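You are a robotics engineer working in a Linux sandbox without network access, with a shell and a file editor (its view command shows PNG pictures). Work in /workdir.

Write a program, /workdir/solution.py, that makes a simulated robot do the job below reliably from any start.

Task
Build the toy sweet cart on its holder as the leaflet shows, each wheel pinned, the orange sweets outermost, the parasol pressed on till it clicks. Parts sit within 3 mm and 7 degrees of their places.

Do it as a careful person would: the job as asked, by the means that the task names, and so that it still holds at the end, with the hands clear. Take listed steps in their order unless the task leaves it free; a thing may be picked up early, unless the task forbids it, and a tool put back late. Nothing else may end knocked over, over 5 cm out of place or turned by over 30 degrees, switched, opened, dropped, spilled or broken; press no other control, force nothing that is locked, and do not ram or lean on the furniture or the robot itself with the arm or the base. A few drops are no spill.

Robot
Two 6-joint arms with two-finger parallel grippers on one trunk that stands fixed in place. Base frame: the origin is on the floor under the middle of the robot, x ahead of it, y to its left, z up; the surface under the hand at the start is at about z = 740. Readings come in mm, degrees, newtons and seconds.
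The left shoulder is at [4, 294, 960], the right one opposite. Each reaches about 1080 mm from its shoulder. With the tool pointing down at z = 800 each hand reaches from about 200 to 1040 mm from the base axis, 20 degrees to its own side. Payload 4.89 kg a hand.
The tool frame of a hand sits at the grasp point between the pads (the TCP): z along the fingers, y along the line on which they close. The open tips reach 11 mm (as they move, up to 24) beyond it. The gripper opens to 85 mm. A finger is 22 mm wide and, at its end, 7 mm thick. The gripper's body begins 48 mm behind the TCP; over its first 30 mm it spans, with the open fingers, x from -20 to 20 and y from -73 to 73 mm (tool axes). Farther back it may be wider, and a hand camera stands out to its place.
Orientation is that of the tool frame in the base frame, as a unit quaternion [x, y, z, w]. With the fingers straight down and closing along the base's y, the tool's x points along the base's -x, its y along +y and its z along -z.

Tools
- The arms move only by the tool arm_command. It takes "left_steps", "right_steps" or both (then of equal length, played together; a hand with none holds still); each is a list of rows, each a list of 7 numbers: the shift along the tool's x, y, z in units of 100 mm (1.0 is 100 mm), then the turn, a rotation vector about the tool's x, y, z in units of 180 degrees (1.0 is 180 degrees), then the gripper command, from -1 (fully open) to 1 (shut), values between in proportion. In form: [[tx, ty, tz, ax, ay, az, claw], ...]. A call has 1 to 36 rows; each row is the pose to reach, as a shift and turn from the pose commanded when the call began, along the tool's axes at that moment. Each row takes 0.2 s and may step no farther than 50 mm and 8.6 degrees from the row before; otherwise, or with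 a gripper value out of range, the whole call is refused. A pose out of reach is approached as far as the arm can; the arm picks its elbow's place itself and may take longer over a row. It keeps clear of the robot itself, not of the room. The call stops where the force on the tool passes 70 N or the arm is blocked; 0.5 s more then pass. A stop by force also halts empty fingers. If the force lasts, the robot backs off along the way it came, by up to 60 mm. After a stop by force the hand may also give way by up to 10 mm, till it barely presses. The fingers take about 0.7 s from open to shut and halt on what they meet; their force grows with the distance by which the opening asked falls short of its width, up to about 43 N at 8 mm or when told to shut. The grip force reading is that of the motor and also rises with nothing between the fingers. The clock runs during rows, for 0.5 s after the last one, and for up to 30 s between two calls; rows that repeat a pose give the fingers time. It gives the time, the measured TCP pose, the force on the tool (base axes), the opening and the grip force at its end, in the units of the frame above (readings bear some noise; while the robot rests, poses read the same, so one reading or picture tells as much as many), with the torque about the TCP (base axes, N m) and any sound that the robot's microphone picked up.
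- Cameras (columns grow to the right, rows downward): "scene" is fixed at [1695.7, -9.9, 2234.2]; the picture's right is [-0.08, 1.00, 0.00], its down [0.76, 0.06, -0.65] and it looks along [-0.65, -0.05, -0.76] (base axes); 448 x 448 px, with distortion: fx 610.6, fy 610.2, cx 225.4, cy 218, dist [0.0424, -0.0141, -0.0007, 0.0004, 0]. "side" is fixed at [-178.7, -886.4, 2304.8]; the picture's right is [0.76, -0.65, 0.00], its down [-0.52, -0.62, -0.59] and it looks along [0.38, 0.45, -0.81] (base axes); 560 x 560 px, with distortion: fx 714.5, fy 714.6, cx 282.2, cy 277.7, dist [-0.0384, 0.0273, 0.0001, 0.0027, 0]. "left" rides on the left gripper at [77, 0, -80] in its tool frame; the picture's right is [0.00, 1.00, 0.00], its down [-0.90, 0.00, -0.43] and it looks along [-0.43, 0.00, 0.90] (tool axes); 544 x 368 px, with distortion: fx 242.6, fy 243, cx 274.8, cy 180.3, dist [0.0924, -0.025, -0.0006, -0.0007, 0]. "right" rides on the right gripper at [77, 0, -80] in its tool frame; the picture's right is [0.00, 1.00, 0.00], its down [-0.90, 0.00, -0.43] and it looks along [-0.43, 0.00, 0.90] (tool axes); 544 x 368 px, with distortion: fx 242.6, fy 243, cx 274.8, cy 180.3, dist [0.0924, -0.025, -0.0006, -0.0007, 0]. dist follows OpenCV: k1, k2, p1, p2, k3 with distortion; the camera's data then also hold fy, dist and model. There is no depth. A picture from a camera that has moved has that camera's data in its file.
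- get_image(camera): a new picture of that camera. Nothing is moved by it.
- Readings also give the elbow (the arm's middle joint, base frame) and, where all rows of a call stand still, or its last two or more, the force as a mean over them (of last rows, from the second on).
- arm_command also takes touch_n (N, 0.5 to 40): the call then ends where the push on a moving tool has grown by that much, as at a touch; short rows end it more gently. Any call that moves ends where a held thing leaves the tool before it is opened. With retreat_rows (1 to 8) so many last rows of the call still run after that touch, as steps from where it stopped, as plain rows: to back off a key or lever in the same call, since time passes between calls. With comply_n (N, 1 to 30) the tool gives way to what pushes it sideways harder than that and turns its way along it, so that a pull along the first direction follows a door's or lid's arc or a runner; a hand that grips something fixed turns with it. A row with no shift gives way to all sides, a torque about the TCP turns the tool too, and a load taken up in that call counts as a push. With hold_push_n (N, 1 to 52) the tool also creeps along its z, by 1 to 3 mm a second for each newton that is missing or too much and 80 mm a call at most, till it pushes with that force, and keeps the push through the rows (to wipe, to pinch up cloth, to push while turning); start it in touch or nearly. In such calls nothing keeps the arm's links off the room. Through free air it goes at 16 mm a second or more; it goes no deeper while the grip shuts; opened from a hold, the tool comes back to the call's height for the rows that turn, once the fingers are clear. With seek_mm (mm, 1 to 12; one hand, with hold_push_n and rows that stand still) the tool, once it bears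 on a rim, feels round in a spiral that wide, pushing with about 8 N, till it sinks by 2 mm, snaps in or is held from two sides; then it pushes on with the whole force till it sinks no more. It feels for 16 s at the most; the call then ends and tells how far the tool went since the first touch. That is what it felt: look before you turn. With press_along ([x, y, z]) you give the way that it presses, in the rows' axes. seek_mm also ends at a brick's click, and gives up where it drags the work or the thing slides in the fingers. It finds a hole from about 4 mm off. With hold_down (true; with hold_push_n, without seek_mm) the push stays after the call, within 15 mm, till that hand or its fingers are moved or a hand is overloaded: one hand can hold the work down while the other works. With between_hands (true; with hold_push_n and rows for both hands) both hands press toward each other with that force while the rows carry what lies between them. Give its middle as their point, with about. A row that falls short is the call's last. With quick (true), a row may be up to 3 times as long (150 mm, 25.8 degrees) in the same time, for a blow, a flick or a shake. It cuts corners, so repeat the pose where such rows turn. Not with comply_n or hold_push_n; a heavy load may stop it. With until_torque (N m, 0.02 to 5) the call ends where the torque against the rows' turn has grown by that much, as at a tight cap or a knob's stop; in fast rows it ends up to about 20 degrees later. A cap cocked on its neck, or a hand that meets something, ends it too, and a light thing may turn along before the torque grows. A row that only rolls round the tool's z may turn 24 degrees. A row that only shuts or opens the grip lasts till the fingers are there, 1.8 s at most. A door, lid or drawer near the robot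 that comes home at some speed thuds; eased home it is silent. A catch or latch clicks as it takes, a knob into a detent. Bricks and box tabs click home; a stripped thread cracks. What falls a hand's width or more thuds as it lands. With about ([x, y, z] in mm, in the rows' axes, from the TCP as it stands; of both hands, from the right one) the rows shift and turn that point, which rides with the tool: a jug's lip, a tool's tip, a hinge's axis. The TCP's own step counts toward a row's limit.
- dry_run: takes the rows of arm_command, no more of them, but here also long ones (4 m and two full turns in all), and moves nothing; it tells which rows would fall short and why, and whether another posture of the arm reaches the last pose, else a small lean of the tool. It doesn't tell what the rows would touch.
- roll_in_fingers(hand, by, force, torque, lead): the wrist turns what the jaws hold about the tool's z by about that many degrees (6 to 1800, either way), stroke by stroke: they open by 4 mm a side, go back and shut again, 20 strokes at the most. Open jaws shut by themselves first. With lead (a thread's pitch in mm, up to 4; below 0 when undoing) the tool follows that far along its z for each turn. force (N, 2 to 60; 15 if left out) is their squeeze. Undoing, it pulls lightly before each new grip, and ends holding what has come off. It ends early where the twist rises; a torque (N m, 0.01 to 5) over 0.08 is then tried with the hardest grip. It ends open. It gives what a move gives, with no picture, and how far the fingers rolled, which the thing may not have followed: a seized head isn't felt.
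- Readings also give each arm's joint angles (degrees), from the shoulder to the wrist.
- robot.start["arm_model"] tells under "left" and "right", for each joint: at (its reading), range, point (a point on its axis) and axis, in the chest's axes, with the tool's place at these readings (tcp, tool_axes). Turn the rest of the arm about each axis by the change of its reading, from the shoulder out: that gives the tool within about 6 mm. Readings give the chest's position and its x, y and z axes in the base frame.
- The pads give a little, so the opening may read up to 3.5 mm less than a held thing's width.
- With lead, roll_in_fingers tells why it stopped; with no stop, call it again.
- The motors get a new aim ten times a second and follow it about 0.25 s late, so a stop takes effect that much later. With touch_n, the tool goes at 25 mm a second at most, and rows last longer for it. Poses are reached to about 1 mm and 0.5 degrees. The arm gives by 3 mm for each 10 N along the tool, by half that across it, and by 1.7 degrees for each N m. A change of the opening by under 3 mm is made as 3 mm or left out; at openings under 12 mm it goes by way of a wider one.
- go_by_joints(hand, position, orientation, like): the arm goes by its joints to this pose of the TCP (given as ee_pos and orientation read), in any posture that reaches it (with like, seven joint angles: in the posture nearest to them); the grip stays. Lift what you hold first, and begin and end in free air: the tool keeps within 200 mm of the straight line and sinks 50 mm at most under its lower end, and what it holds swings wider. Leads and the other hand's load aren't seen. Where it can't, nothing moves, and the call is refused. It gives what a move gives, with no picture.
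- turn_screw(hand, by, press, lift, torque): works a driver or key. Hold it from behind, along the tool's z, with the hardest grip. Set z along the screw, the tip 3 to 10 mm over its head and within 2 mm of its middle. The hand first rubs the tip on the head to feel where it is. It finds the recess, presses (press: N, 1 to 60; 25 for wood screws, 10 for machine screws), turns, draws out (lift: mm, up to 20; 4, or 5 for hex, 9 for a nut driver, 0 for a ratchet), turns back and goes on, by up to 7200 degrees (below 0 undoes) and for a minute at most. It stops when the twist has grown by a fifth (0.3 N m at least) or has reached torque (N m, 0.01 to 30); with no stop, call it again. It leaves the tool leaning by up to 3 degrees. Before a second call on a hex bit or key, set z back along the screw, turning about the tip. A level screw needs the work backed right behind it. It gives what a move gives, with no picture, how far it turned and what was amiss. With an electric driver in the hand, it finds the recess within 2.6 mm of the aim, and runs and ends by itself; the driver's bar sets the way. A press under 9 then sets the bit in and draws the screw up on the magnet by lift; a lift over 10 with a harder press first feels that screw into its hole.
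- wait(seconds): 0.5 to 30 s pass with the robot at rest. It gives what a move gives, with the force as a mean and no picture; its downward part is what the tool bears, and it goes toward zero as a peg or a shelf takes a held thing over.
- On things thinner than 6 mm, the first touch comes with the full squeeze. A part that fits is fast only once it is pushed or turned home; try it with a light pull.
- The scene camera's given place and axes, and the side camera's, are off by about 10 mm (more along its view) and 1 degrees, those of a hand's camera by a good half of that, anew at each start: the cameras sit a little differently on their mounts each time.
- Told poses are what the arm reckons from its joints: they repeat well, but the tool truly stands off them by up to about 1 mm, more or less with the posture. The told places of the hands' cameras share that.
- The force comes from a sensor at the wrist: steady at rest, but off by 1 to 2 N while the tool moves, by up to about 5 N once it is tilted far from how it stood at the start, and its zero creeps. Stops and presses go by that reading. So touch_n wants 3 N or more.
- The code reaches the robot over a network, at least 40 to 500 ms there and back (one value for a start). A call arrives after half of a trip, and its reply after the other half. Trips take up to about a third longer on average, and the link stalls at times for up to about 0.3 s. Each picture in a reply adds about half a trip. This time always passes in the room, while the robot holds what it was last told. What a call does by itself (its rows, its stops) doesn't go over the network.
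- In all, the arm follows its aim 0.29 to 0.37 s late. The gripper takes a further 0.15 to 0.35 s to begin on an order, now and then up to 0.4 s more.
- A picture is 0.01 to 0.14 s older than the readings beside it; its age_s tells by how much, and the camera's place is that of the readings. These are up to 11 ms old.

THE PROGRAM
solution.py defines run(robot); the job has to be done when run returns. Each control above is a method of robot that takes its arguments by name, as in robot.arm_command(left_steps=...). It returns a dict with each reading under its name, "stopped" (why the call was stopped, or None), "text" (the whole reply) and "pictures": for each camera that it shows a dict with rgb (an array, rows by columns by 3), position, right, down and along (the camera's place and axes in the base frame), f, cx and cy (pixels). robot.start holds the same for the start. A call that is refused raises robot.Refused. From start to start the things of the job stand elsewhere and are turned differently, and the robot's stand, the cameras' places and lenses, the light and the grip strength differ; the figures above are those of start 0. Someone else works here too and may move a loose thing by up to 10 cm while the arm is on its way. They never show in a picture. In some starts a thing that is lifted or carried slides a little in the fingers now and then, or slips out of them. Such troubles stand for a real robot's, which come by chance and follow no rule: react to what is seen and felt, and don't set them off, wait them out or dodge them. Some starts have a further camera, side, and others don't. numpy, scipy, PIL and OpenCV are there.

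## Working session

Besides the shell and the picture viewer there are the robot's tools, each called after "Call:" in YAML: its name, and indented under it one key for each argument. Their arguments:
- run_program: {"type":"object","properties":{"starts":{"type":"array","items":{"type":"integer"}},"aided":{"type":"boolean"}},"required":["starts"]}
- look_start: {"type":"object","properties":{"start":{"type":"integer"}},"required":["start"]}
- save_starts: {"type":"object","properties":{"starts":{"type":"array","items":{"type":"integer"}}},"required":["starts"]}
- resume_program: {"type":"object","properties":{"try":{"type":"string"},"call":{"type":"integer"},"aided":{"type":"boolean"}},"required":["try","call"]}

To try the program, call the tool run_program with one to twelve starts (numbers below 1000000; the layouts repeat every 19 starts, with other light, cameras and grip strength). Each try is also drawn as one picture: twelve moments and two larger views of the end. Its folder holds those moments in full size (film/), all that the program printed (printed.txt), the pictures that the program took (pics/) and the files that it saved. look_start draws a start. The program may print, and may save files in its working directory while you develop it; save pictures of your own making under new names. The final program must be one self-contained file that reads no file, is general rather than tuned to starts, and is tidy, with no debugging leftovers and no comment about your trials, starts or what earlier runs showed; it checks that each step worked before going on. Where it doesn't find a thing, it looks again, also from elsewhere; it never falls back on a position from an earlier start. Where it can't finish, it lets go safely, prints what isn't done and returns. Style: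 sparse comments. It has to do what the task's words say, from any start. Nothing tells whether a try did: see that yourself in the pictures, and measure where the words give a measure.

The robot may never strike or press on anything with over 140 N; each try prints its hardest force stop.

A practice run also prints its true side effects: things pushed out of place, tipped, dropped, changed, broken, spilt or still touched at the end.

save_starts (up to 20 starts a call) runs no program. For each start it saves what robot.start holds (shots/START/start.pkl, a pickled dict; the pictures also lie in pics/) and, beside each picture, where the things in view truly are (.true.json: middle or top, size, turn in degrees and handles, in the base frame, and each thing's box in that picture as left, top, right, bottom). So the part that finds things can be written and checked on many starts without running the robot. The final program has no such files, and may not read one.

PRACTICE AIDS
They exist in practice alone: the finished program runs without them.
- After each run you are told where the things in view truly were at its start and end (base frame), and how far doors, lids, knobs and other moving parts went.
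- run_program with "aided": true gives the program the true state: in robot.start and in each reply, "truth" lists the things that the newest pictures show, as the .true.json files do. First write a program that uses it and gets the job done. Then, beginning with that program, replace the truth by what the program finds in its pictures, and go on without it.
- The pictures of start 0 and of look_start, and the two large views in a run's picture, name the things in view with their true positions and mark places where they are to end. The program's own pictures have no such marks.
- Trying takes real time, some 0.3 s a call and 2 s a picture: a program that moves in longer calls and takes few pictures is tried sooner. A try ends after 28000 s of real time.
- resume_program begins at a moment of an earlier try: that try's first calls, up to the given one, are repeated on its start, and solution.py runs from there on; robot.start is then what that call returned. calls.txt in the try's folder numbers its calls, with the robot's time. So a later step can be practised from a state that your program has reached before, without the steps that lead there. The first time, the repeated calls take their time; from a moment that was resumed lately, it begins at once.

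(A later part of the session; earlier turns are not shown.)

```bash
cd /workdir; sed -n 1,300p src/f_plan.py
```

```text
# ---------------------------------------------------------------- grasps and seats

class Grasp:
    """A tool pose in the part's frame. Only a true grasp holds the part well enough to fit it.

    A skew grasp spans more than the part's width, and turns the part as the fingers shut.
    """

    def __init__(self, tool, width, cost, true, span=None, settled=None):
        self.tool, self.width, self.cost, self.true = tool, width, cost, true
        self.span = width if span is None else span
        self.load = inv(tool if settled is None else settled)


def over(x, low, lean, yaw, width):
    """The tool over a spot along x, with the pads' lowest corner this low."""
    edge = 11 * np.clip(lean / 40, -1, 1)
    height = low + (11 - abs(edge)) * abs(np.sin(np.radians(lean)))
    return shift(x, 0, height) @ turn(Z, yaw) @ turn(Y, lean) @ shift(-edge, 0, fingertip(width)) @ DOWNWARD


def grasps(rest, width, spots, low, leans, yaw=0, true=True, cost=0.0):
    return [Grasp(inv(rest) @ over(x, low, lean, yaw, width) @ turn(Z, roll), width, cost + abs(x - spots[0]) / 20, true)
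            for x, lean, roll in itertools.product(spots, leans, (0, 180))]


@cache
def makeshift_grasps(kind):
    """A wide spread of grasps that just serve to draw a part out of a tight place."""
    spots, lows, bank, faces = {
        PIN: ((-13, -4), (1.2, 1.6), 5, [(0, 12, 48, 1)]),
        SHORT: ((-21, 21), (3, 22), 0, [(0, 9, 50, 1), (0, 9, 50, 1), (90, 56, 15, 3)]),
        LONG: ((-67, 67), (3, 22), 0, [(0, 9, 35, 1)]),
        ORANGE: ((0, 0), (2, 11), 20, [(0, 30, 8, 1)]), WHITE: ((0, 0), (2, 11), 20, [(0, 30, 8, 1)]),
    }.get(kind, (0, 0, 0, []))
    rest, random = kind.rests[0].place, np.random.default_rng(0)
    found = end_to_end_grasps() if kind is PIN else []
    for face, width, most, cost in faces * ((150 if kind in (ORANGE, WHITE) else 1800) // max(len(faces), 1)):
        x = random.uniform(*spots) if face == 0 else kind.rests[0].middle[0] / 3
        skew, roll = random.uniform(-most, most), random.uniform(-bank, bank) * random.integers(2)
        lean = 66 * random.uniform() ** 0.6 * random.choice((-1, 1))
        settled = over(0, random.uniform(*lows), lean, face, width) @ turn(Z, roll + 180 * (lean < random.uniform(-40, 40)))
        settled = moved(settled, (x, 0, (width / 2 + 13) * abs(settled[2, 1])))
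        tool = shift(x) @ turn(Z, skew) @ shift(-x) @ settled
        between = apply(inv(tool) @ rest, kind.shape.skin(1.5))
        between = between[(np.abs(between[:, 0]) < 12) & (between[:, 2] < fingertip(width) + 1), 1]
        if len(between) > 30:
            tool, span = tool @ shift(y=(between.min() + between.max()) / 2), max(np.ptp(between), width)
            found.append(Grasp(inv(rest) @ tool, width, cost + abs(skew) / 15 + abs(roll) / 6, False, span,
                               inv(rest) @ settled))
    return found


def board_grasps(spots):
    return grasps(pose(), 9, spots, 15, (0, 20, -20, 40, -40, 55, -55))


def sweet_grasps():
    return (grasps(pose(), 30, (0,), 9, (0, 20, 40, 55, 65))
            + grasps(lying(15.1), 30, (-21,), 3, (-45,), cost=1))


def end_to_end_grasps():
    """For a pin that lies across the only way to it."""
    rest, found = PIN.rests[0].place, []
    for lean, skew, roll in itertools.product((20, 35, 45, 52, 58, 64), (0, 5, -5, 10, -10), (0, 180)):
        for way in (1, -1):
            tool = over(-way * max(lean - 45, 0) / 8, 1.2, way * lean, 0, 30) @ turn(Z, roll)
            tool = shift(8) @ turn(Z, skew) @ shift(-10) @ turn(Z, 90) @ tool
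            found.append(Grasp(inv(rest) @ tool, 30, 3 + abs(skew) / 5, False, 31))
    return found


EITHER_WAY = (0, 25, -25, 45, -45, 60, -60)
GRASPS = {
    WHEEL: grasps(lying(28), 56, (0,), 16, EITHER_WAY[:5]) + grasps(shift(z=11), 56, (0,), 2, (45,), cost=1),
    PIN: (grasps(lying(6), 12, (-12,), 1.5, (-45, -38, -52))
          + grasps(lying(6), 12, (-8,), 1.5, EITHER_WAY, true=False)),
    SHORT: (board_grasps((0, 16, -16)) + grasps(pose(), 56, (0,), 15, EITHER_WAY, 90, cost=2)
            + grasps(turn(Z, 90) @ SHORT.rests[1].place, 56, (26,), 1.5, (45,), cost=2)),
    LONG: board_grasps((0, 25, -25, 45, -45, 62, -62)),
    ORANGE: sweet_grasps(), WHITE: sweet_grasps(),
    POLE: (grasps(pose(), 12, (0,), POLE_LENGTH - 24, (0, 20, 40))
           + grasps(lying(6), 12, (-POLE_LENGTH + 25,), 1.5, (-45,), cost=1)
           + grasps(lying(6), 12, (-POLE_LENGTH / 2,), 1.5, EITHER_WAY, true=False)),
    PARASOL: grasps(pose(), 15, (0,), 26, (0, 15))}


class Seat:
    """Where a part belongs on the chassis. It comes in along its own z, by this depth."""

    def __init__(self, kind, place, depth, play=1.0):
        self.kind, self.place, self.depth, self.play = kind, place, depth, play
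        self.travel = depth + 7
        self.part = None


def leaflet_steps():
    corners = list(itertools.product((-1, 1), repeat=2))
    return [
        [Seat(WHEEL, shift(s * AXLE[0], side * 66.3, AXLE[1]) @ turn(Z, -90 * side) @ lying(0), 41, 2) for s, side in corners],
        [Seat(PIN, shift(s * AXLE[0], side * PIN_HOLE, AXLE[1] + 6), 13, 1.4) for s, side in corners],
        [Seat(SHORT, shift(s * 92, 0, DECK - 7) @ turn(Z, 90), 7) for s in (-1, 1)],
        [Seat(kind, shift(s * x, 0, DECK - 7), 7) for kind, x in ((WHITE, 30), (ORANGE, 64)) for s in (-1, 1)],
        [Seat(LONG, shift(0, s * 37, DECK - 7), 7) for s in (-1, 1)],
        [Seat(POLE, shift(z=DECK - 7), 21)],
        [Seat(PARASOL, shift(z=175.5), 16, 1.5)]]


# ---------------------------------------------------------------- keeping clear

FAR = 32.0
ROOMY = 22.0
TIGHT = 1.2
ARM_RADIUS = 60.0


def crowding(gaps):
    return (np.maximum(8 - gaps, 0) ** 2).sum() / 8


def along_chain(chain, count=5):
    t = np.linspace(0, 1, count)[:, None, None]
    return (chain[:-1] * (1 - t) + chain[1:] * t).reshape(-1, 3)


class Room:
    """The things that a hand has to keep clear of. A load is a Thing placed in the tool frame."""

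    def __init__(self, things, spare=4):
        self.spare = spare
        points = np.vstack([apply(t.place, t.kind.skin) for t in things] + [np.zeros((1, 3))])
        self.points = np.ascontiguousarray(points.T, np.float32)
        self.tree = cKDTree(points, balanced_tree=False)
        self.middle = next((t.place[1, 3] for t in things if t.kind is CHASSIS), 0.0)

    def within(self, frame, low, high):
        """The points near a box in a frame, as three rows of coordinates in that frame."""
        back = inv(frame).astype(np.float32)
        points = back[:3, :3] @ self.points + back[:3, 3:]
        near = (points > np.float32(low - FAR)[:, None]) & (points < np.float32(high + FAR)[:, None])
        return points[:, near[0] & near[1] & near[2]]

    def gaps(self, hand, tool, opening, load=None):
        """The room left round the fingers, round the rest of the arm and round the load."""
        links, up = gripper(round(opening)), tool[2, :3]
        heights = tool[2, 3] - TABLE + (links.corners @ (up[0], -abs(up[1]), up[2])).min(1)
        if heights.min() < 0.7 or not hand.reaches(tool, self.spare):
            return np.zeros(3)
        near = self.within(tool, np.array([-57, -75, -150]), np.array([99, 75, 24]))
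        links = np.minimum(links.distances(near), heights + 6) - links.margin
        arm = along_chain(hand.posture(tool)[1])
        arm = min(self.tree.query(arm, distance_upper_bound=ARM_RADIUS + FAR)[0].min(),
                  arm[:, 2].min() - TABLE, 780 - np.abs(arm[:, 1] - self.middle).max()) - ARM_RADIUS
        carried = FAR if load is None else self.gap_round(load.shape, tool @ load.place)
        return np.minimum([links[:3].min(), min(links[3:].min(), arm), carried], FAR)

    def gap_round(self, shape, place):
        near = self.within(place, shape.points.min(0), shape.points.max(0)).T
        lowest = apply(place, shape.points)[:, 2].min() - TABLE
        return min(shape.distance(near).min() if len(near) else FAR, lowest + 8)

    def sweep(self, hand, tool, legs, opening, load=None):
        """The least gaps along some straight legs, or None if they are too tight."""
        least = self.gaps(hand, tool, opening, load)
        needed, gaps = np.array([TIGHT, TIGHT, min(TIGHT, least[2] - 0.4)]), least
        for leg in legs:
            left = norm(leg)
            while left > 0 and (least >= needed).all():
                step = min(left, max(gaps.min(), 4))
                tool, left = moved(tool, unit(leg) * step), left - step
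                gaps = self.gaps(hand, tool, opening, load)
                least = np.minimum(least, gaps)
        return least if (least >= needed).all() else None

    def way_out(self, hand, tool, opening, load=None):
        """The cost and the legs of the best way from a pose up into free air, or None."""
        back = -tool[:3, 2]
        ways = [[65 * back], [30 * back], []]
        if load is not None:
            ways = [[], [65 * back]]
        ways += [[3 * Z, length * turn(Z, heading(back) + a)[:3, 0]]
                 for length in (35, 70, 110) for a in (0, 25, -25, 50, -50, 90, -90)]
        floor, best = crowding(self.gaps(hand, tool, opening, load)), None
        for k, legs in enumerate(ways):
            if best is not None and best[0] < floor + 0.07 * k + 0.3:
                break
            legs = legs + [Z * max(TABLE + 150 - tool[2, 3] - sum(leg[2] for leg in legs), 20)]
            gaps = self.sweep(hand, tool, legs, opening, load)
            if gaps is not None and (best is None or crowding(gaps) + 0.07 * k < best[0]):
                best = crowding(gaps) + 0.07 * k, legs
        return best

    def route(self, hand, start, end, opening, load=None):
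        """Poses from one free pose to another, straight or over the top; or None."""
        def lifted(tool, height, pulls):
            inward = unit((hand.base - tool[:3, 3]) * (1, 1, 0))
            for pull in pulls:
                leg = Z * max(height - tool[2, 3], 0) + inward * pull
                if not leg.any() or self.sweep(hand, tool, [leg], opening, load) is not None:
                    return moved(tool, leg)
            return None

        for pulls, height in itertools.product(((0, 50, 110), (-90, 0), (160, 0)), (0, 930, 990, 1060, 1130)):
            a, b = lifted(start, height, pulls), lifted(end, height, pulls)
            if a is None or b is None:
                continue
            rise, fall = ([] if np.array_equal(p, q) else hand.line(p, q) for p, q in ((start, a), (b, end)))
            midway = shift(520, (a[1, 3] + b[1, 3]) / 2, max(a[2, 3], b[2, 3])) @ DOWNWARD
            for corners in () if rise is None or fall is None else ([a, b], [a, midway, b]):
                lines = [hand.line(p, q) for p, q in zip(corners, corners[1:])]
                if None not in lines and all(self.gaps(hand, p, opening, load).min() >= ROOMY for p in [a] + sum(lines, [])):
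                    return rise + sum(lines, []) + fall
        return None


# ---------------------------------------------------------------- planning a move

def cheapest(options, limit=np.inf, enough=3):
    """Options are pairs of a least cost and a function that returns (cost, result) or None."""
    best = None
    for floor, work_out in sorted(options, key=lambda option: option[0])[:30]:
        if floor >= limit - 0.4 or (enough <= 0 and floor >= limit - 2.5):
            break
        found = work_out()
        enough -= found is not None
        if found is not None and found[0] < limit:
            best, limit = found, found[0]
    return best


def upright(kind, place):
    """The same place, with a round part spun so that its x points up."""
    if kind.round and abs(place[2, 2]) < 0.95:
        return place @ turn(Z, heading(place[2, :2]))
    return place


class Stop:
    """A pose at which the hand takes or leaves a part, with its ways up, empty and loaded."""

    def __init__(self, place, grasp, opening, rise, empty, loaded):
        self.place, self.grasp, self.opening = place, grasp, opening
        self.tool = place @ grasp.tool
        self.rise, self.empty, self.loaded = rise, empty, loaded
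        self.top = moved(self.tool, rise + sum(loaded))


class Site:
    """The stops at one place of a part. It leaves by rise before it is free to go any way."""

    def __init__(self, kind, place, others, rise=np.zeros(3), seated=False):
        self.kind, self.place, self.rise, self.seated = kind, upright(kind, place), rise, seated
        self.room = Room(others)
        self.with_part = Room(others + [Thing(kind, place)])
        self.places = self.place @ np.array(kind.turns[:24 if seated else None])
        self.known, self.starts = {}, {}

    def options(self, hand, grasp):
        if (hand, grasp) not in self.starts:
            found = []
            tools = self.places @ grasp.tool
            tips = tools[:, 2, 3] + tools[:, 2, 2] * fingertip(grasp.width) - np.abs(tools[:, 2, :2]) @ (11, grasp.width / 2 + 9)
            for k in np.flatnonzero((tools[:, 2, 2] < -0.39) & (np.abs(tools[:, 2, 1]) < 0.55) & (tips > TABLE)):
                tool, lean = tools[k], np.degrees(np.arccos(min(-tools[k, 2, 2], 1)))
                if not hand.reaches(tool):
                    continue
                strain = (lean / 60 + 3 * abs(tool[2, 1]) + max(-tool[2, 0], 0)
                          + 3 * ramp(hand.spare(tool), 20, 4))
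                shut = self.room.gaps(hand, tool, grasp.width)
                for spare, extra in () if shut.min() < TIGHT else ((4, 0),) if self.seated else ((8, 0), (3.5, 1)):
                    opening = min(grasp.span + 2 * spare, WIDE)
                    gaps = np.minimum(self.room.gaps(hand, tool, opening), shut)
                    if gaps.min() >= TIGHT:
                        found.append((strain + extra + crowding(gaps), strain + extra, self.places[k], opening))
                    if gaps.min() >= 8:
                        break
            self.starts[hand, grasp] = found
        return self.starts[hand, grasp]

    def floor(self, hand, grasp):
        return min((option[0] for option in self.options(hand, grasp)), default=np.inf)

    def best(self, hand, grasp):
        def work_out(floor, strain, place, opening):
            tool, load = place @ grasp.tool, Thing(self.kind, grasp.load)
            if self.room.sweep(hand, tool, [self.rise], grasp.width) is None:
                return None
            empty = self.with_part.way_out(hand, tool, opening)
            loaded = empty and self.room.way_out(hand, moved(tool, self.rise), grasp.width, load)
            if not loaded:
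                return None
            return (max(floor, strain + empty[0]) + loaded[0] / 2,
                    Stop(place, grasp, opening, self.rise, empty[1], loaded[1]))

        if (hand, grasp) not in self.known:
            options = sorted(self.options(hand, grasp), key=lambda option: option[0])[:5]
            self.known[hand, grasp] = cheapest([(o[0], partial(work_out, *o)) for o in options], enough=1)
```

```bash
cd /workdir; sed -n 301,540p src/f_plan.py
```

```text
        return self.known[hand, grasp]


class Move:
    """Takes a part to a seat, or aside, or to where it pushes another part along."""

    def __init__(self, hand, part, take, leave, seat=None, pushed=None, push=None):
        self.hand, self.part, self.take, self.leave = hand, part, take, leave
        self.seat, self.pushed, self.push = seat, pushed, push


def without(things, *gone):
    return [t for t in things if t not in gone]


def site_of(part, things):
    others = without(things, part)
    if part.seat is not None:
        return Site(part.kind, part.place, others, part.place[:3, 2] * part.seat.travel)
    racked = any(overlap(part, t) > 0.01 for t in others if nested(t, part))
    return Site(part.kind, part.place, others, Z * 26.0 * racked)


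def in_the_way(part, seat, chassis):
    place = chassis.place @ seat.place
    return any(Room([part]).gap_round(seat.kind.shape, place @ shift(z=z)) < 6 for z in np.linspace(0, seat.travel, 4)
               if norm(part.centre - place[:3, 3]) < 200)


class Planner:
    """Plans moves among things that stand still. The first thing is the chassis."""

    def __init__(self, hands, things):
        self.hands, self.things, self.chassis = hands, things, things[0]
        self.loose = [t for t in things if t.kind in PARTS and (t.seat is None or t.seat.part is not t)]
        self.goals, self.sites = {}, {}

    def site(self, part):
        if part not in self.sites:
            self.sites[part] = site_of(part, self.things)
        return self.sites[part]

    def linked(self, part, hand, take, leave):
        """Whether there is a way from the one stop to the other."""
        load = Thing(part.kind, take.grasp.load)
        return self.site(part).room.route(hand, take.top, leave.top, take.grasp.width, load) is not None

    def goal(self, seat, part):
        """The site of a seat once the part is picked up; None while another is in the way."""
        place = self.chassis.place @ seat.place
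        near = part if norm(part.centre - place[:3, 3]) < 220 else None
        if (seat, near) not in self.goals:
            others = without(self.things, near)
            blocked = any(in_the_way(t, seat, self.chassis) for t in without(self.loose, near))
            self.goals[seat, near] = None if blocked else Site(seat.kind, place, others, place[:3, 2] * seat.travel, True)
        return self.goals[seat, near]

    def effort(self, part, site, hand, grasp):
        across = max(hand.side * (self.chassis.place[1, 3] - site.place[1, 3]), 0)
        return grasp.cost + 1.5 * part.failures.count((hand, grasp)) + across / 150

    def direct(self, part, seats, limit=np.inf, site=None):
        """The cost and the move that takes a part to one of the seats; or None."""
        def work_out(hand, grasp, seat, cost):
            take = site.best(hand, grasp)
            leave = take and self.goal(seat, part).best(hand, grasp)
            if leave and self.linked(part, hand, take[1], leave[1]):
                return cost + take[0] + leave[0], Move(hand, part, take[1], leave[1], seat)
            return None

        site, options = site or self.site(part), []
        for hand, grasp, seat in itertools.product(self.hands, GRASPS[part.kind], seats):
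            cost = self.effort(part, site, hand, grasp)
            goal = grasp.true and seat.kind is part.kind and cost + site.floor(hand, grasp) < limit and self.goal(seat, part)
            if goal:
                cost += norm(site.place[:2, 3] - goal.place[:2, 3]) / 400
                options.append((cost + site.floor(hand, grasp) + goal.floor(hand, grasp),
                                partial(work_out, hand, grasp, seat, cost)))
        return cheapest(options, limit)

    def takes(self, part):
        """For each hand the cost and the stop of the best way to take a part, the cheapest first."""
        def work_out(hand, grasp, cost):
            take = site.best(hand, grasp)
            return take and (cost + take[0], hand, take[1])

        def best(hand, choice):
            costs = [(grasp, self.effort(part, site, hand, grasp)) for grasp in choice]
            return cheapest([(cost + site.floor(hand, grasp), partial(work_out, hand, grasp, cost)) for grasp, cost in costs])

        site = self.site(part)
        found = [best(hand, GRASPS[part.kind]) for hand in self.hands]
        if not any(take and take[0] < 6 for take in found):
            found += [best(hand, makeshift_grasps(part.kind)) for hand in self.hands]
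        return sorted(filter(None, found), key=lambda take: take[0])

    def free_spots(self, part, shunned):
        """Spots on the table, off the chassis and clear of other things, the handiest first."""
        grid = np.stack(np.meshgrid(np.arange(-180, 200, 20), np.arange(-480, 481, 20)), -1).reshape(-1, 2)
        grid = grid[np.abs(grid).max(1) > 150 + part.shape.radius] + self.chassis.place[:2, 3]
        clear = cKDTree(self.site(part).room.points[:2].T).query(grid)[0] - part.shape.radius
        worth = np.minimum(clear, 70) - 0.1 * norm(grid - part.centre[:2], axis=1) - 1000 * (clear < 12)
        worth -= 0.15 * np.abs(grid[:, 1] - self.chassis.place[1, 3]) + 0.3 * np.maximum(440 - grid[:, 0], 0)
        for thing in shunned:
            worth -= np.maximum(200 + part.shape.radius - norm(grid - thing.centre[:2], axis=1), 0)
        while worth.max() > -500:
            spot = grid[worth.argmax()]
            worth[norm(grid - spot, axis=1) < 90] = -1000
            yield spot

    def aside(self, part, seats=(), takes=None, shunned=()):
        """The cost and the move that sets a part down where it is easy to take to one of the seats."""
        best, others = None, without(self.things, part)
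        for k, spot in enumerate(itertools.islice(self.free_spots(part, shunned), 8)):
            takes = self.takes(part) if takes is None else takes
            if not takes or (best is not None and best[0] < takes[0][0] + 5 + 2 * k + 7 * bool(seats)):
                break
            rest = part.kind.rests[0]
            for yaw in range(0, rest.period or 1, 45):
                site = Site(part.kind, shift(*spot, TABLE) @ turn(Z, yaw) @ rest.place, others)
                leaves = [(cost + leave[0], Move(hand, part, take, leave[1])) for cost, hand, take in takes
                          for leave in [site.best(hand, take.grasp)] if leave]
                if leaves:
                    cost, move = min(leaves, key=lambda leave: leave[0])
                    limit = np.inf if best is None else best[0]
                    onward = self.direct(part, seats, limit - cost, site) if seats else (0,)
                    if onward and cost + onward[0] < limit and self.linked(part, move.hand, move.take, move.leave):
                        best = cost + onward[0], move
        return best

    def bare_takes(self, part):
        return Planner(self.hands, without(self.things, *without(self.loose, part))).takes(part)

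    def unblocking_move(self, part):
        """Sets aside a loose part that makes this one hard to take; or None."""
        def room_left(things):
            gaps = Room(things).sweep(hand, stop.tool, stop.empty, stop.opening)
            return 0 if gaps is None else gaps.min()

        cost = min((take[0] for take in self.takes(part)), default=np.inf)
        for bare_cost, hand, stop in self.bare_takes(part) if cost > 8 else ():
            for blocker in sorted(without(self.loose, part), key=lambda t: norm(t.centre - part.centre))[:6]:
                if bare_cost < cost - 4 and blocker.asides < 3 and room_left([blocker]) < min(room_left([]) - 0.5, 6):
                    takes = [take for take in self.takes(blocker) if take[0] < cost - 2]
                    found = self.aside(blocker, takes=takes, shunned=[part])
                    if found:
                        return found[1]
        return None

    def strokes(self, part, room):
        """Where a long board may start and how it may move to push a part into the open; the best first."""
        def openness(spot):
            return min(room.tree.query((*spot[:2], TABLE + 60))[0], 50) + 0.5 * norm((spot - self.chassis.centre)[:2])

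        heart, found = apply(part.place, part.shape.core).mean(0), []
        for yaw, side, reach in itertools.product(range(0, 360, 10), (1, -1), (4, 10, 20)):
            frame = shift(*heart[:2], TABLE + 1.5) @ turn(Z, yaw)
            behind = (apply(inv(frame) @ part.place, part.shape.points)[:, 1] * side).max() + 7.5
            start = frame @ shift(LONG.shape.points[:, 0].max() - reach, side * behind)
            for slant in np.radians((0, 25, 50)) if room.gap_round(LONG.shape, start) > 2 else ():
                for length in range(10, 91, 10):
                    push = frame[:3, :3] @ (-np.sin(slant), -side * np.cos(slant), 0) * length
                    if min(room.gap_round(LONG.shape, moved(start, push)), room.gap_round(part.shape, moved(part.place, push))) < 2:
                        break
                    gain = openness(heart + push * (1 - slant / 3)) - openness(heart)
                    found += [(gain + min(reach, 10) / 2, start, push)] * int(gain > 8)
        return sorted(found, key=lambda stroke: -stroke[0])

    def raking_move(self, part):
        """Pushes a part out from under the cart with the end of a long board; or None."""
        ends = [grasp for grasp in GRASPS[LONG] if abs(grasp.tool[0, 3]) > 45]
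        for board in (t for t in without(self.loose, part) if t.kind is LONG):
            room, others = Room(without(self.things, board, part)), without(self.things, board)
            takes = [(hand, take[1]) for hand, grasp in itertools.product(self.hands, ends)
                     for take in [self.site(board).best(hand, grasp)] if take and take[0] < 8]
            for _, start, push in self.strokes(part, room)[:400] if takes else ():
                for (hand, take), flip in itertools.product(takes, LONG.turns):
                    grasp, load = take.grasp, Thing(LONG, take.grasp.load)
                    tool = start @ flip @ grasp.tool
                    if room.sweep(hand, moved(tool, push), [-push], grasp.width, load) is None:
                        continue
                    way_in = Room(others).way_out(hand, tool, grasp.width, load)
                    if way_in and room.way_out(hand, moved(tool, push), grasp.width, load):
                        leave = Stop(start @ flip, grasp, take.opening, np.zeros(3), way_in[1], way_in[1])
                        if self.linked(board, hand, take, leave):
                            return Move(hand, board, take, leave, pushed=part, push=push)
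        return None

    def freeing_move(self, part, seats):
        """A move toward getting a part out of a tight place; or None."""
        buried = norm(part.centre - self.chassis.centre) < 150 and (len(part.failures) % 4 == 3 or not self.bare_takes(part))
        move = self.raking_move(part) if buried else self.unblocking_move(part)
        found = None if move else self.aside(part, seats) or self.aside(part)
        return found[1] if found else move

    def next_move(self, seats):
        """The best move toward filling one of the seats: straight there, or making way for that."""
        parts = [t for t in self.loose if any(seat.kind is t.kind for seat in seats)]
        best = None
        for part in sorted(parts, key=lambda t: norm(t.centre - self.chassis.centre))[::-1]:
            best = self.direct(part, seats, best[0] if best else np.inf) or best
        for part in parts if best is None or best[0] > 15 else ():
            found = self.aside(part, seats)
            if found and (best is None or found[0] < best[0] + 3 - 4 * part.asides):
                best = found
                break
        if best:
            return (best[0] > 15 and self.unblocking_move(best[1].part)) or best[1]
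        stuck = (self.freeing_move(part, seats) for part in parts if not self.takes(part))
        return next(filter(None, stuck), None) or self.clearing_move(parts, seats)

    def clearing_move(self, parts, seats):
        """Sets aside the loose part that is nearest to one of these parts or seats."""
        spots = [t.centre for t in parts] + [apply(self.chassis.place, seat.place[:3, 3]) for seat in seats]
        away = {t: min(norm(t.centre - spot) + 999 * np.array_equal(t.centre, spot) for spot in spots) - t.shape.radius
                for t in self.loose if t.asides < 3}
        for blocker in sorted((t for t in away if away[t] < 150), key=away.get):
            found = self.aside(blocker, shunned=without(parts, blocker) + [self.chassis])
            if found:
                return found[1]
        return None

    def early_move(self, steps):
        """A move for a part that is in the way of a wheel, or that would be shut in by its turn."""
        needs = []
        for part in self.loose:
            if part.asides or norm(part.centre - self.chassis.centre) > 230:
                continue
            k = next(k for k, seats in enumerate(steps) if any(seat.kind is part.kind for seat in seats))
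            earlier = [seat for seats in steps[:k + 1] for seat in seats if seat.part is None]
            gone = {seat.kind for seats in steps[:k] for seat in seats}
            later = Planner(self.hands, [t for t in self.things if t.seat or t.kind not in gone]
                            + [Thing(seat.kind, self.chassis.place @ seat.place) for seat in earlier]).takes(part)
            blocks = any(in_the_way(part, seat, self.chassis) for seat in earlier if seat.kind is WHEEL)
            if blocks or not later or later[0][0] > 4:
                now = min((take[0] for take in self.takes(part)), default=np.inf)
                if blocks or not later or later[0][0] > now + 1.5:
                    needs.append((now, part, [seat for seat in steps[k] if seat.part is None]))
        moves = (self.freeing_move(part, seats) for _, part, seats in sorted(needs, key=lambda need: need[0]))
        return next(filter(None, moves), None)
```

```bash
cd /workdir; sed -n 1,290p src/g_job.py
```

```text
# ---------------------------------------------------------------- the job

CHASSIS_VIEWS = ((90, 78, 230), (0, 50, 260), (-60, 42, 250), (-90, 80, 230), (-120, 42, 250), (-160, 64, 240))
POKES = ((0, 0), (1, 0), (-1, 0), (2, 0), (-2, 0), (0, 1), (0, -1), (3, 0), (-3, 0), (1, 1), (-1, -1), (1, -1), (-1, 1))


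def standing_spreads(thing, sideways, yaw):
    spins = thing.kind.round and abs(thing.place[2, 2]) > 0.95
    return sideways, sideways, 0.5, 0.3, 0.3, 0.01 if spins else yaw


def split(legs, length):
    """The legs up to a length along them, and the rest."""
    near, far = [], []
    for leg in legs:
        share = np.clip(length / max(norm(leg), 1e-6), 0, 1)
        near += [leg * share] * int(share > 0)
        far += [leg * (1 - share)] * int(share < 1)
        length -= norm(leg)
    return near, far


class Job:
    def __init__(self, robot):
        self.hands = [Hand(robot, name) for name in ("left", "right")]
        self.steps = leaflet_steps()
        self.things = []
        self.parked = set()
        self.moves = 0

    @property
    def chassis(self):
        return self.things[0]

    def room(self, hand):
        return Room(without(self.things, hand.held), spare=0)

    # ---- moving

    def go(self, hand, tool, onward=()):
        """Travels through free air, with the other hand out of the way."""
        for other in without(self.hands, hand):
            self.park(other)
        self.parked.discard(hand)
        self.travel(hand, tool, onward)

    def park(self, hand):
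        if hand not in self.parked:
            self.travel(hand, shift(350, 580 * hand.side, 1090) @ DOWNWARD)
            self.parked.add(hand)

    def travel(self, hand, tool, onward=()):
        if len(self.things) < 2:
            poses = hand.line(hand.aim, tool)
        else:
            self.back_out(hand)
            poses = self.room(hand).route(hand, hand.aim, tool, hand.opening, hand.load)
        if poses is None:
            hand.barred += onward
            raise Trouble("no free way")
        if onward:
            hand.rehearse(poses + list(onward))
        if hand.follow(poses):
            raise Trouble("the arm was stopped on its way" if hand.holds() or not hand.held else "it slipped out")

    def back_out(self, hand):
        room = self.room(hand)
        if hand.tool[2, 3] < TABLE + 140 or room.gaps(hand, hand.aim, hand.opening, hand.load).min() < TIGHT:
            way = room.way_out(hand, hand.aim, hand.opening, hand.load)
            inward = unit((hand.base - hand.aim[:3, 3]) * (1, 1, 0))
            self.walk(hand, way[1] if way else [-30 * hand.aim[:3, 2], 50 * Z + 30 * inward], guard=None if way else 12)

    def walk(self, hand, legs, end=None, guard=None, pace=20.0):
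        """Straight legs; given an end pose, the legs that lead up from it, walked backward."""
        if end is None:
            corners = [moved(hand.aim, offset) for offset in np.cumsum(legs, axis=0)]
        else:
            corners = [moved(end, sum(legs[:k], np.zeros(3))) for k in range(len(legs))][::-1]
        if hand.move(*corners, pace=pace, **({"touch_n": guard} if guard else {})):
            raise Trouble("the hand was stopped" if hand.holds() or not hand.held else "it slipped out")

    # ---- looking

    def look(self, hand, target, distance, azimuth, elevation):
        """A list with the view from there, or an empty one if the hand can't get there."""
        tool = view_pose(np.asarray(target, float), distance, azimuth, elevation)
        if not hand.reaches(tool) or (len(self.things) > 1 and self.room(hand).gaps(hand, tool, WIDE).min() < 24):
            return []
        hand.set_opening(WIDE)
        try:
            self.go(hand, tool)
        except Trouble:
            return []
        return [hand.picture()]

    def survey(self):
        views = []
        for hand in self.hands:
            own = self.look(hand, (640, 30 * hand.side, 790), 380, 0, 76)
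            for x, y in itertools.product((540, 760), (0, 200, -200)):
                self.things = self.things or list(filter(None, [find_chassis(own[-1:])]))
                own += [] if self.things else self.look(hand, (x, y, 790), 380, 0, 76)
            if not self.things:
                raise Trouble("the chassis is not to be seen")
            views += self.look_over_table(hand, 0)
            for tilt in (0, 8):
                for azimuth, elevation, distance in () if hand.calibrated else CHASSIS_VIEWS:
                    own += self.look(hand, self.chassis.place[:3, 3] + 50 * Z, distance + 3 * tilt,
                                     azimuth * hand.side + 2 * tilt, min(elevation + tilt, 80))
                if hand.calibrated or calibrate(hand, own[-7:], self.chassis):
                    break
            else:
                raise Trouble(f"the {hand.name} camera's views don't agree")
            log("cal", hand.dbg, self.chassis.place[:3, 3])  #dbg
            views += own + self.look_over_table(hand, 1)
        for view in views:
            view.mask_fingers()
        self.chassis.place = max((self.chassis.place @ turn(Z, flip) for flip in (0, 180)),
                                 key=lambda place: Fit(CHASSIS.shape, place, own, [0.3] * 6, (2,)).score)
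        for kind in FIXTURES + PARTS:
            self.things += search(kind, views, self.things, kind.count, 0.6 if kind in BYSTANDERS else 0.8)
        for kind in without(FIXTURES, *BYSTANDERS) + list(PARTS):
            for _ in range(self.missing(kind)):
                (self.find_anywhere if kind in PARTS else self.hunt)(Thing(kind, pose()), views)
        for kind in FIXTURES + PARTS:
            log(kind.name, [(round(getattr(t, "score", 0), 2), t.centre.round(1)) for t in self.things if t.kind is kind])  #dbg

    def look_over_table(self, hand, crosswise):
        if crosswise:
            sights = [((650, y * hand.side, TABLE), 350, -90 * hand.side, 76) for y in (110, 310, 510)]
        else:
            sights = [((x, 320 * hand.side, TABLE), d, 0, 76) for x, d in ((860, 390), (650, 320), (420, 320))]
        return [view for sight in sights for view in self.look(hand, *sight)]

    def missing(self, kind):
        return kind.count - sum(t.kind is kind for t in self.things)

    def look_round(self, target, count=3, distance=210, subject=None):
        """Views of a spot from several sides, none of them hidden by other things than the subject."""
        views = []
        near = [t for t in without(self.things, subject) if norm(t.centre - target) < t.shape.radius + 150
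                and not (subject is self.chassis and t.seat)]
        for hand in sorted(self.hands, key=lambda h: h in self.parked):
            sights = []
            for azimuth, elevation in itertools.product(range(0, 360, 30), (75, 58, 42, 30)):
                tool = view_pose(target, distance, azimuth, elevation)
                eye = (tool @ MOUNT)[:3, 3]
                hidden = np.mean([any((t.shape.entry(apply(inv(t.place), eye), apply(inv(t.place), [target + d])) < 0.97).any()
                                      for t in near) for d in (0, 9 * X, -9 * X, 9 * Y, -9 * Y)])
                low = tool[2, 3] < TABLE + 150 and norm((target - self.chassis.centre)[:2]) > 200
                if hidden < 0.7 and not low and hand.reaches(tool):
                    sights.append((unit(eye - target), tool, hidden, azimuth, elevation))
            while sights and len(views) < count:
                def worth(sight):
                    apart = min((angle_between(sight[0], v.pose[:3, 3] - target) for v in views), default=0)
                    return min(apart, 55) - 60 * sight[2] + sight[4] / 5 - angle_of(inv(hand.tool) @ sight[1]) / 8
                best = max(range(len(sights)), key=lambda k: worth(sights[k]))
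                views += self.look(hand, target, distance, *sights.pop(best)[3:])
        return views

    def doubted(self, view, spot, reach=200):
        """Loose things near a spot that the view should show where they are thought to be, but doesn't."""
        found = []
        for thing in self.things[1:]:
            others = without(self.things, thing)
            if (thing.seat is None and thing is not view.hand.held and thing.kind not in BYSTANDERS
                    and norm((thing.centre - spot)[:2]) < reach and view.share_seen(thing.shape, thing.place, others) > 0.6):
                fit = Fit(thing.shape, thing.place, [view], standing_spreads(thing, 1.5, 2), (3, 2), others=others)
                if fit.seen > 25 and fit.score < 0.25:
                    log("doubt", thing.kind.name, thing.centre, fit.score, fit.seen)  #dbg
                    found.append(thing)
        return found

    def find_again(self, thing):
        """Looks for a thing round where it was last, then ever farther. Returns the views."""
        spot = np.r_[thing.centre[:2], TABLE + 15]
        self.things = without(self.things, thing)
        holders = [t for t in self.things if (t.kind, thing.kind) in NESTS and overlap(t, thing) > 0.01]
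        views = []
        for count, distance in ((3, 240), (4, 300)):
            views += self.look_round(spot, count, distance)
            for holder in holders:
                for found in search(holder.kind, views, without(self.things, holder), 1, 0.7):
                    holder.place = found.place
            if self.claim(thing, views, 0.8) or self.claim_seated(thing, views) or self.hunt(thing, views):
                return views
        self.find_anywhere(thing)
        return views

    def look_about(self, part):
        """Finds a part again, and also the things near it that are no longer where they were."""
        views = self.find_again(part)
        for thing in {thing for view in views for thing in self.doubted(view, part.centre)}:
            self.find_again(thing)

    def find_anywhere(self, thing, views=()):
        views = list(views) or [view for hand in self.hands for k in (0, 1) for view in self.look_over_table(hand, k)]
        for spots in ((), ((90, 0), (-90, 0)), ((0, -70), (0, 70)), ((150, 0), (-180, 0), (0, -270), (0, 270))):
            for x, y in spots:
                views += self.look_round(apply(self.chassis.place, (x, y, 10)), 3, 250)
            if self.claim(thing, views, 0.8) or self.claim_seated(thing, views) or self.hunt(thing, views):
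                return

    def hunt(self, thing, views):
        """Takes a closer look at whatever might be the thing. True if it is found."""
        guesses = search(thing.kind, views, self.things, 2, 0.45)
        return any(self.claim(thing, self.look_round(guess.centre, 3, 250), 0.68) for guess in guesses)

    def claim(self, thing, views, least):
        for found in search(thing.kind, views, self.things, 1, least):
            log("found", thing.kind.name, found.centre, found.score)  #dbg
            thing.place = found.place
            self.things.append(thing)
        return thing in self.things

    def claim_seated(self, thing, views):
        """True if the thing has dropped into one of its seats."""
        for seat in self.open_seats():
            there = Thing(seat.kind, self.chassis.place @ seat.place)
            if seat.kind is thing.kind is not PARASOL and sum(
                    self.in_seat(there, view) > 0.45 for view in best_views(there.shape, there.place, views, self.things, 3)) > 1:
                thing.place, thing.seat, seat.part = there.place, seat, thing
                self.things.append(thing)
                return True
        return False

    def sight_chassis(self, view):
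        """The chassis as this view sees it, free of the arm's own error."""
        fit = Fit(CHASSIS.shape, self.chassis.place, [view], (1, 1, 0.8, 0.2, 0.2, 0.25), (3, 2, 1.5),
                  frame=pose(view.tool[:3, 3]), others=self.things[1:])
        log("chassis", fit.change, round(fit.score, 2), fit.seen)  #dbg
        return fit.place if fit.score > 0.4 else self.chassis.place

    def sight_load(self, hand, view):
        """Finds how the part sits in the fingers now. Along the line of sight that can't be seen."""
        part, place = hand.held, view.tool @ hand.gripped
        pads = (view.tool @ shift(z=fingertip(hand.opening) - 8))[:3, 3]
        ray = unit(pads - view.pose[:3, 3])
        frame = pose(pads, np.c_[np.cross(view.tool[:3, 1], ray), view.tool[:3, 1], ray])
        loose = 2 if part.kind in (ORANGE, WHITE) else 0.6
        fit, *slid = (Fit(part.shape, moved(place, -drop * Z), [view], (0.6, 0.6, 0.15, loose, 0.7, loose), (3, 2, 1.5), frame)
                      for drop in (0, 3, 6))
        log("load", fit.change, round(fit.score, 2), fit.seen, [round(f.score, 2) for f in slid])  #dbg
        slid = max(slid, key=lambda fit: fit.score)
        if slid.score > max(fit.score + 0.15, 0.45) and slid.seen > 30:
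            fit, hand.gripped = slid, inv(view.tool) @ slid.place
            log("SLID", part.kind.name, fit.place[:3, 3] - place[:3, 3])  #dbg
        part.place = fit.place
        hand.load.place = inv(view.tool) @ fit.place

    def check_hold(self, hand):
        if not hand.holds():
            raise Trouble("it isn't in the fingers")

    def in_seat(self, part, view):
        """How well a view agrees with the part sitting in its seat."""
        place = self.sight_chassis(view) @ inv(self.chassis.place) @ part.place
        fit = Fit(part.shape, place, [view], (0.6, 0.6, 0.8, 1.5, 1.5, 0.3), (2, 1.5), place, without(self.things, part))
        log("seated", part.kind.name, fit.change, round(fit.score, 2), fit.seen)  #dbg
        return fit.score if fit.seen > 14 else 0

    def confirm(self, part, views):
        """Makes sure that a part is in its seat; if it isn't, finds where it is."""
        if any(self.in_seat(part, view) > 0.42 for view in views):
            return
        views = self.look_round(part.centre, 3, 190, subject=part)
        if any(self.in_seat(part, view) > 0.36 for view in views):
            return
        fit = Fit(part.shape, part.place, views, (4, 4, 8, 8, 8, 4), (9, 6, 4, 3, 2, 1.5), part.place, without(self.things, part))
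        log("astray", fit.change, round(fit.score, 2), fit.seen)  #dbg
        if fit.score > 0.4 and norm(fit.change[:3]) < 2.2 and norm(fit.change[3:5]) < 5:
            return
        print(f"The {part.kind.name} isn't in its seat.")
        part.seat.part = None
        if fit.score > 0.4:
            part.place = fit.place
        else:
            part.seat = None
            self.find_again(part)

    # ---- handling

    def take(self, move):
        """Picks a part up. False if things no longer stand as planned."""
        hand, part, stop = move.hand, move.part, move.take
        near, far = split(stop.empty, 62)
        hand.set_opening(stop.opening)
        self.go(hand, moved(stop.tool, sum(stop.empty)), [stop.tool])
```

```bash
cd /workdir; sed -n 291,545p src/g_job.py
```

```text
        hand.rehearse((hand.line(hand.aim, move.leave.top) or [move.leave.top]) + [move.leave.tool])
        self.walk(hand, far, moved(stop.tool, sum(near)), pace=35)
        view = hand.picture()
        fit = Fit(part.shape, part.place, [view], standing_spreads(part, 2.5, 5), (5, 3, 2, 1.5), others=without(self.things, part))
        log("take", fit.change, round(fit.score, 2), fit.seen)  #dbg
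        changed = without(self.doubted(view, part.centre), part) + [part] * int(fit.seen > 12 and fit.score < 0.3)
        for thing in changed:
            self.find_again(thing)
        if changed:
            return False
        change = fit.place @ inv(part.place) if fit.seen > 12 else pose()
        part.place = change @ part.place
        if norm(fit.change[:3]) > 4:
            return False
        tool = change @ stop.tool
        self.walk(hand, near, tool, guard=7, pace=10)
        hand.grip(stop.grasp.width - SQUEEZE)
        error = inv(hand.tool) @ tool
        hand.held, hand.grasp = part, stop.grasp
        hand.gripped = shift(error[0, 3], 0, error[2, 3]) @ stop.grasp.load
        hand.load = Thing(part.kind, hand.gripped)
        log("grip", hand.opening, hand.squeeze, untwist(error), hand.force)  #dbg
        self.check_hold(hand)
        part.seat = None
        self.walk(hand, [stop.rise] + stop.loaded)
        self.check_hold(hand)
        return True

    def bring(self, hand, stop, short):
        """Carries the load to where its way in begins, or this much short of that."""
        near, far = split(stop.loaded, short)
        self.go(hand, stop.top)
        self.check_hold(hand)
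        self.walk(hand, far, moved(stop.tool, stop.rise + sum(near, np.zeros(3))), pace=30)
        self.check_hold(hand)
        self.sight_load(hand, hand.picture())
        return near

    def let_go(self, hand, stop):
        hand.grip(max(stop.opening, stop.grasp.width + 8))
        hand.held.place = stop.place
        hand.held, hand.load = None, None
        self.walk(hand, split(stop.empty, 62)[0], pace=15)

    def set_down(self, hand, stop):
        part = hand.held
        near = self.bring(hand, stop, 30)
        tool = stop.place @ inv(hand.load.place)
        if angle_of(inv(tool) @ stop.tool) > 8 or not stop.grasp.true:
            tool = stop.tool
        if not hand.move(*(moved(tool, sum(near[:k], 6 * Z)) for k in reversed(range(len(near)))), touch_n=5):
            hand.move(moved(tool, -2 * Z), pace=1.5, touch_n=3)
        self.let_go(hand, stop)
        part.asides += 1
        fit = Fit(part.shape, part.place, [hand.picture()], standing_spreads(part, 6, 15), (8, 5, 3, 2, 1.5),
                  others=without(self.things, part))
        log("down", fit.change, round(fit.score, 2), fit.seen)  #dbg
        if fit.score > 0.45:
            part.place = fit.place
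        else:
            self.find_again(part)

    def line_up(self, hand, seat, spin):
        """Steers the load over its seat by sight. Returns the tool pose that has it home."""
        for _ in range(3):
            view = hand.picture()
            self.sight_load(hand, view)
            goal, place = self.sight_chassis(view) @ seat.place @ spin, hand.held.place
            if seat.kind.round:
                goal = pose(goal[:3, 3], (swing(place[:3, 2], goal[:3, 2]) @ place)[:3, :3])
            home = goal @ inv(hand.load.place)
            error = untwist(inv(place) @ goal @ shift(z=seat.travel))
            log("line", error)  #dbg
            if norm(error[:3]) < 2.5 and norm(error[3:]) < 2:
                break
            hand.move(moved(home, goal[:3, 2] * seat.travel), pace=5, touch_n=5)
        return home

    def insert(self, hand, seat, home):
        """Feels for the way in, mostly along the line of sight, and pushes the part home."""
        def left():
            return (hand.tool[:3, 3] - home[:3, 3]) @ up

        def poke(offset):
            above = [moved(hand.aim, up * (seat.travel - 1 - left())), *[moved(home, offset + up * (seat.travel - 1))] * 2]
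            if not hand.move(*above, pace=5, touch_n=12):
                hand.move(moved(home, offset - up * 5), pace=2.5, touch_n=5)
            log("poke", offset, round(left(), 2), hand.force - free, untwist(inv(home) @ hand.tool))  #dbg
            self.check_hold(hand)
            return left(), offset

        up, free = (self.chassis.place @ seat.place)[:3, 2], hand.force
        across = unit(np.cross(up, hand.held.centre - (hand.tool @ MOUNT)[:3, 3]))
        levels = []
        for a, b in POKES:
            levels.append(poke(seat.play * (a * np.cross(across, up) + b * across)))
            # A part that has slid down in the fingers meets both the rim and the bottom early.
            slide = np.clip(max(level for level, _ in levels) - seat.depth, 0, 5.5)
            lowest, offset = min(levels, key=lambda level: level[0])
            if lowest < seat.depth - 3.5 + slide:
                break
        if left() > lowest + 2:
            poke(offset)
        for force in (8, 12, 12) if left() < seat.depth - 3.5 + slide else ():
            if left() > 2:
                side = hand.force - free
                offset = offset + 0.15 * (side - up * (side @ up))
                hand.move(moved(home, offset + up * (left() + 1)), moved(home, offset - up * 5), pace=2.5, touch_n=force)
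                log("push", force, round(left(), 2), hand.force - free, untwist(inv(home) @ hand.tool))  #dbg
        # Within a deep seat, a part that has slid is home without having met the rim.
        if left() > max(3.2 + slide, min(seat.depth - 6, 6.5)) and seat.kind is not PARASOL:
            hand.move(moved(home, offset + up * (seat.travel + 2)), pace=5)
            raise Trouble("it doesn't go in")

    def press_on(self, hand, home):
        for force in (20, 30, 40):
            if not hand.clicked:
                hand.move(moved(home, -15 * Z), pace=2, touch_n=force)
                log("press", hand.clicked, hand.force, untwist(inv(home) @ hand.tool))  #dbg
        if not hand.clicked:
            hand.move(moved(home, 30 * Z), pace=5)
            raise Trouble("it didn't click")

    def mount(self, hand, stop, seat):
        part = hand.held
        near = self.bring(hand, stop, 15)
        self.walk(hand, near, moved(stop.place @ inv(hand.load.place), stop.rise), guard=6, pace=5)
        home = self.line_up(hand, seat, inv(self.chassis.place @ seat.place) @ stop.place)
        hand.clicked = False
        self.insert(hand, seat, home)
        if seat.kind is PARASOL:
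            self.press_on(hand, home)
        part.seat, seat.part = seat, part
        self.let_go(hand, stop)
        self.confirm(part, [hand.picture()])

    def rake(self, move):
        hand, stop, pushed = move.hand, move.leave, move.pushed
        self.walk(hand, self.bring(hand, stop, 40), stop.tool, guard=6, pace=5)
        stopped = hand.move(moved(stop.tool, move.push), pace=2.5, touch_n=6)
        way = hand.tool[:3, 3] - stop.tool[:3, 3]
        log("rake", stopped, way, hand.force)  #dbg
        self.walk(hand, [-5 * unit(move.push)], pace=5)
        pushed.place = moved(pushed.place, way * (1, 1, 0))
        pushed.failures.append(None)
        self.put_away(move, [pushed])
        self.find_again(pushed)

    def put_away(self, move, shunned=()):
        self.back_out(move.hand)
        found = Planner(self.hands, self.things).aside(move.part, takes=[(0, move.hand, move.take)], shunned=shunned)
        self.set_down(move.hand, found[1].leave if found else move.take)

    def release(self, hand):
        """Lowers what is held till it touches, and lets go."""
        if hand.holds():
            hand.move(moved(hand.aim, Z * (TABLE + 12 - hand.aim[2, 3])), pace=5, touch_n=4)
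        if hand.held is not None:
            hand.held.place = hand.tool @ hand.load.place
            hand.held, hand.load = None, None
            hand.grip(hand.grasp.width + 10)

    def recover(self, move):
        """Sets down what is still held, and looks where things are now."""
        if move.hand.holds():
            with suppress(Trouble):
                self.put_away(move)
        self.release(move.hand)
        if move.part.seat is None and move.part in self.things:
            self.look_about(move.part)
        if move.pushed in self.things:
            self.find_again(move.pushed)

    def carry_out(self, move):
        log("MOVE", move.part.kind.name, move.hand.name, "seat" if move.seat else "rake" if move.pushed else "aside",  #dbg
            (move.part.centre - self.chassis.place[:3, 3]).round(), (move.leave.place[:3, 3] - self.chassis.place[:3, 3]).round(),  #dbg
            round(angle_between(move.take.tool[:3, 2], -Z)), round(angle_between(move.leave.tool[:3, 2], -Z)))  #dbg
        self.moves += 1
        if self.moves > 70:
            raise Trouble("too many things went wrong")
        try:
            if not self.take(move):
                return
            if move.seat:
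                self.mount(move.hand, move.leave, move.seat)
            elif move.pushed:
                self.rake(move)
            else:
                self.set_down(move.hand, move.leave)
        except Trouble as trouble:
            print(f"The {move.part.kind.name}: {trouble}.")
            move.part.failures.append((move.hand, move.take.grasp))
            self.recover(move)

    def review(self):
        """Looks the cart over from several sides."""
        views = self.look_round(self.chassis.place[:3, 3] + 90 * Z, 4, 270, subject=self.chassis)
        for seat in sum(self.steps, []):
            if seat.part is not None:
                self.confirm(seat.part, views)

    def clear_off(self):
        for hand in self.hands:
            with suppress(Trouble):
                self.release(hand)
        for hand in self.hands * 2:
            with suppress(Trouble):
                self.park(hand)

    def open_seats(self):
        """The empty seats of the first step that isn't done."""
        return next(filter(None, ([seat for seat in seats if seat.part is None] for seats in self.steps)), [])

    def take_stock(self, kinds):
        """Looks afresh for the loose parts of some kinds, and for whatever has moved near them."""
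        for hand in self.hands:
            hand.barred.clear()
        for part in [t for t in self.things if t.kind in kinds and t.seat is None]:
            part.asides = 0
            self.look_about(part)

    def build(self):
        self.survey()
        while move := Planner(self.hands, self.things).early_move(self.steps):
            self.carry_out(move)
        impasses = 0
        while seats := self.open_seats():
            kinds = {seat.kind for seat in seats}
            for kind in kinds:
                if self.missing(kind):
                    self.find_anywhere(Thing(kind, pose()))
            if move := Planner(self.hands, self.things).next_move(seats):
                self.carry_out(move)
            elif (impasses := impasses + 1) < 3:
                self.take_stock(kinds)
            else:
                raise Trouble(f"no way to fit a {seats[0].kind.name}")
            if not self.open_seats():
                self.review()


def run(robot):
    job = Job(robot)
    try:
        job.build()
    except Trouble as trouble:
        print(f"Stopped: {trouble}")
    finally:
        job.clear_off()
    for seat in sum(job.steps, []):
        if seat.part is None:
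            print(f"Not done: the {seat.kind.name} at {seat.place[:2, 3].round()} on the cart.")
```

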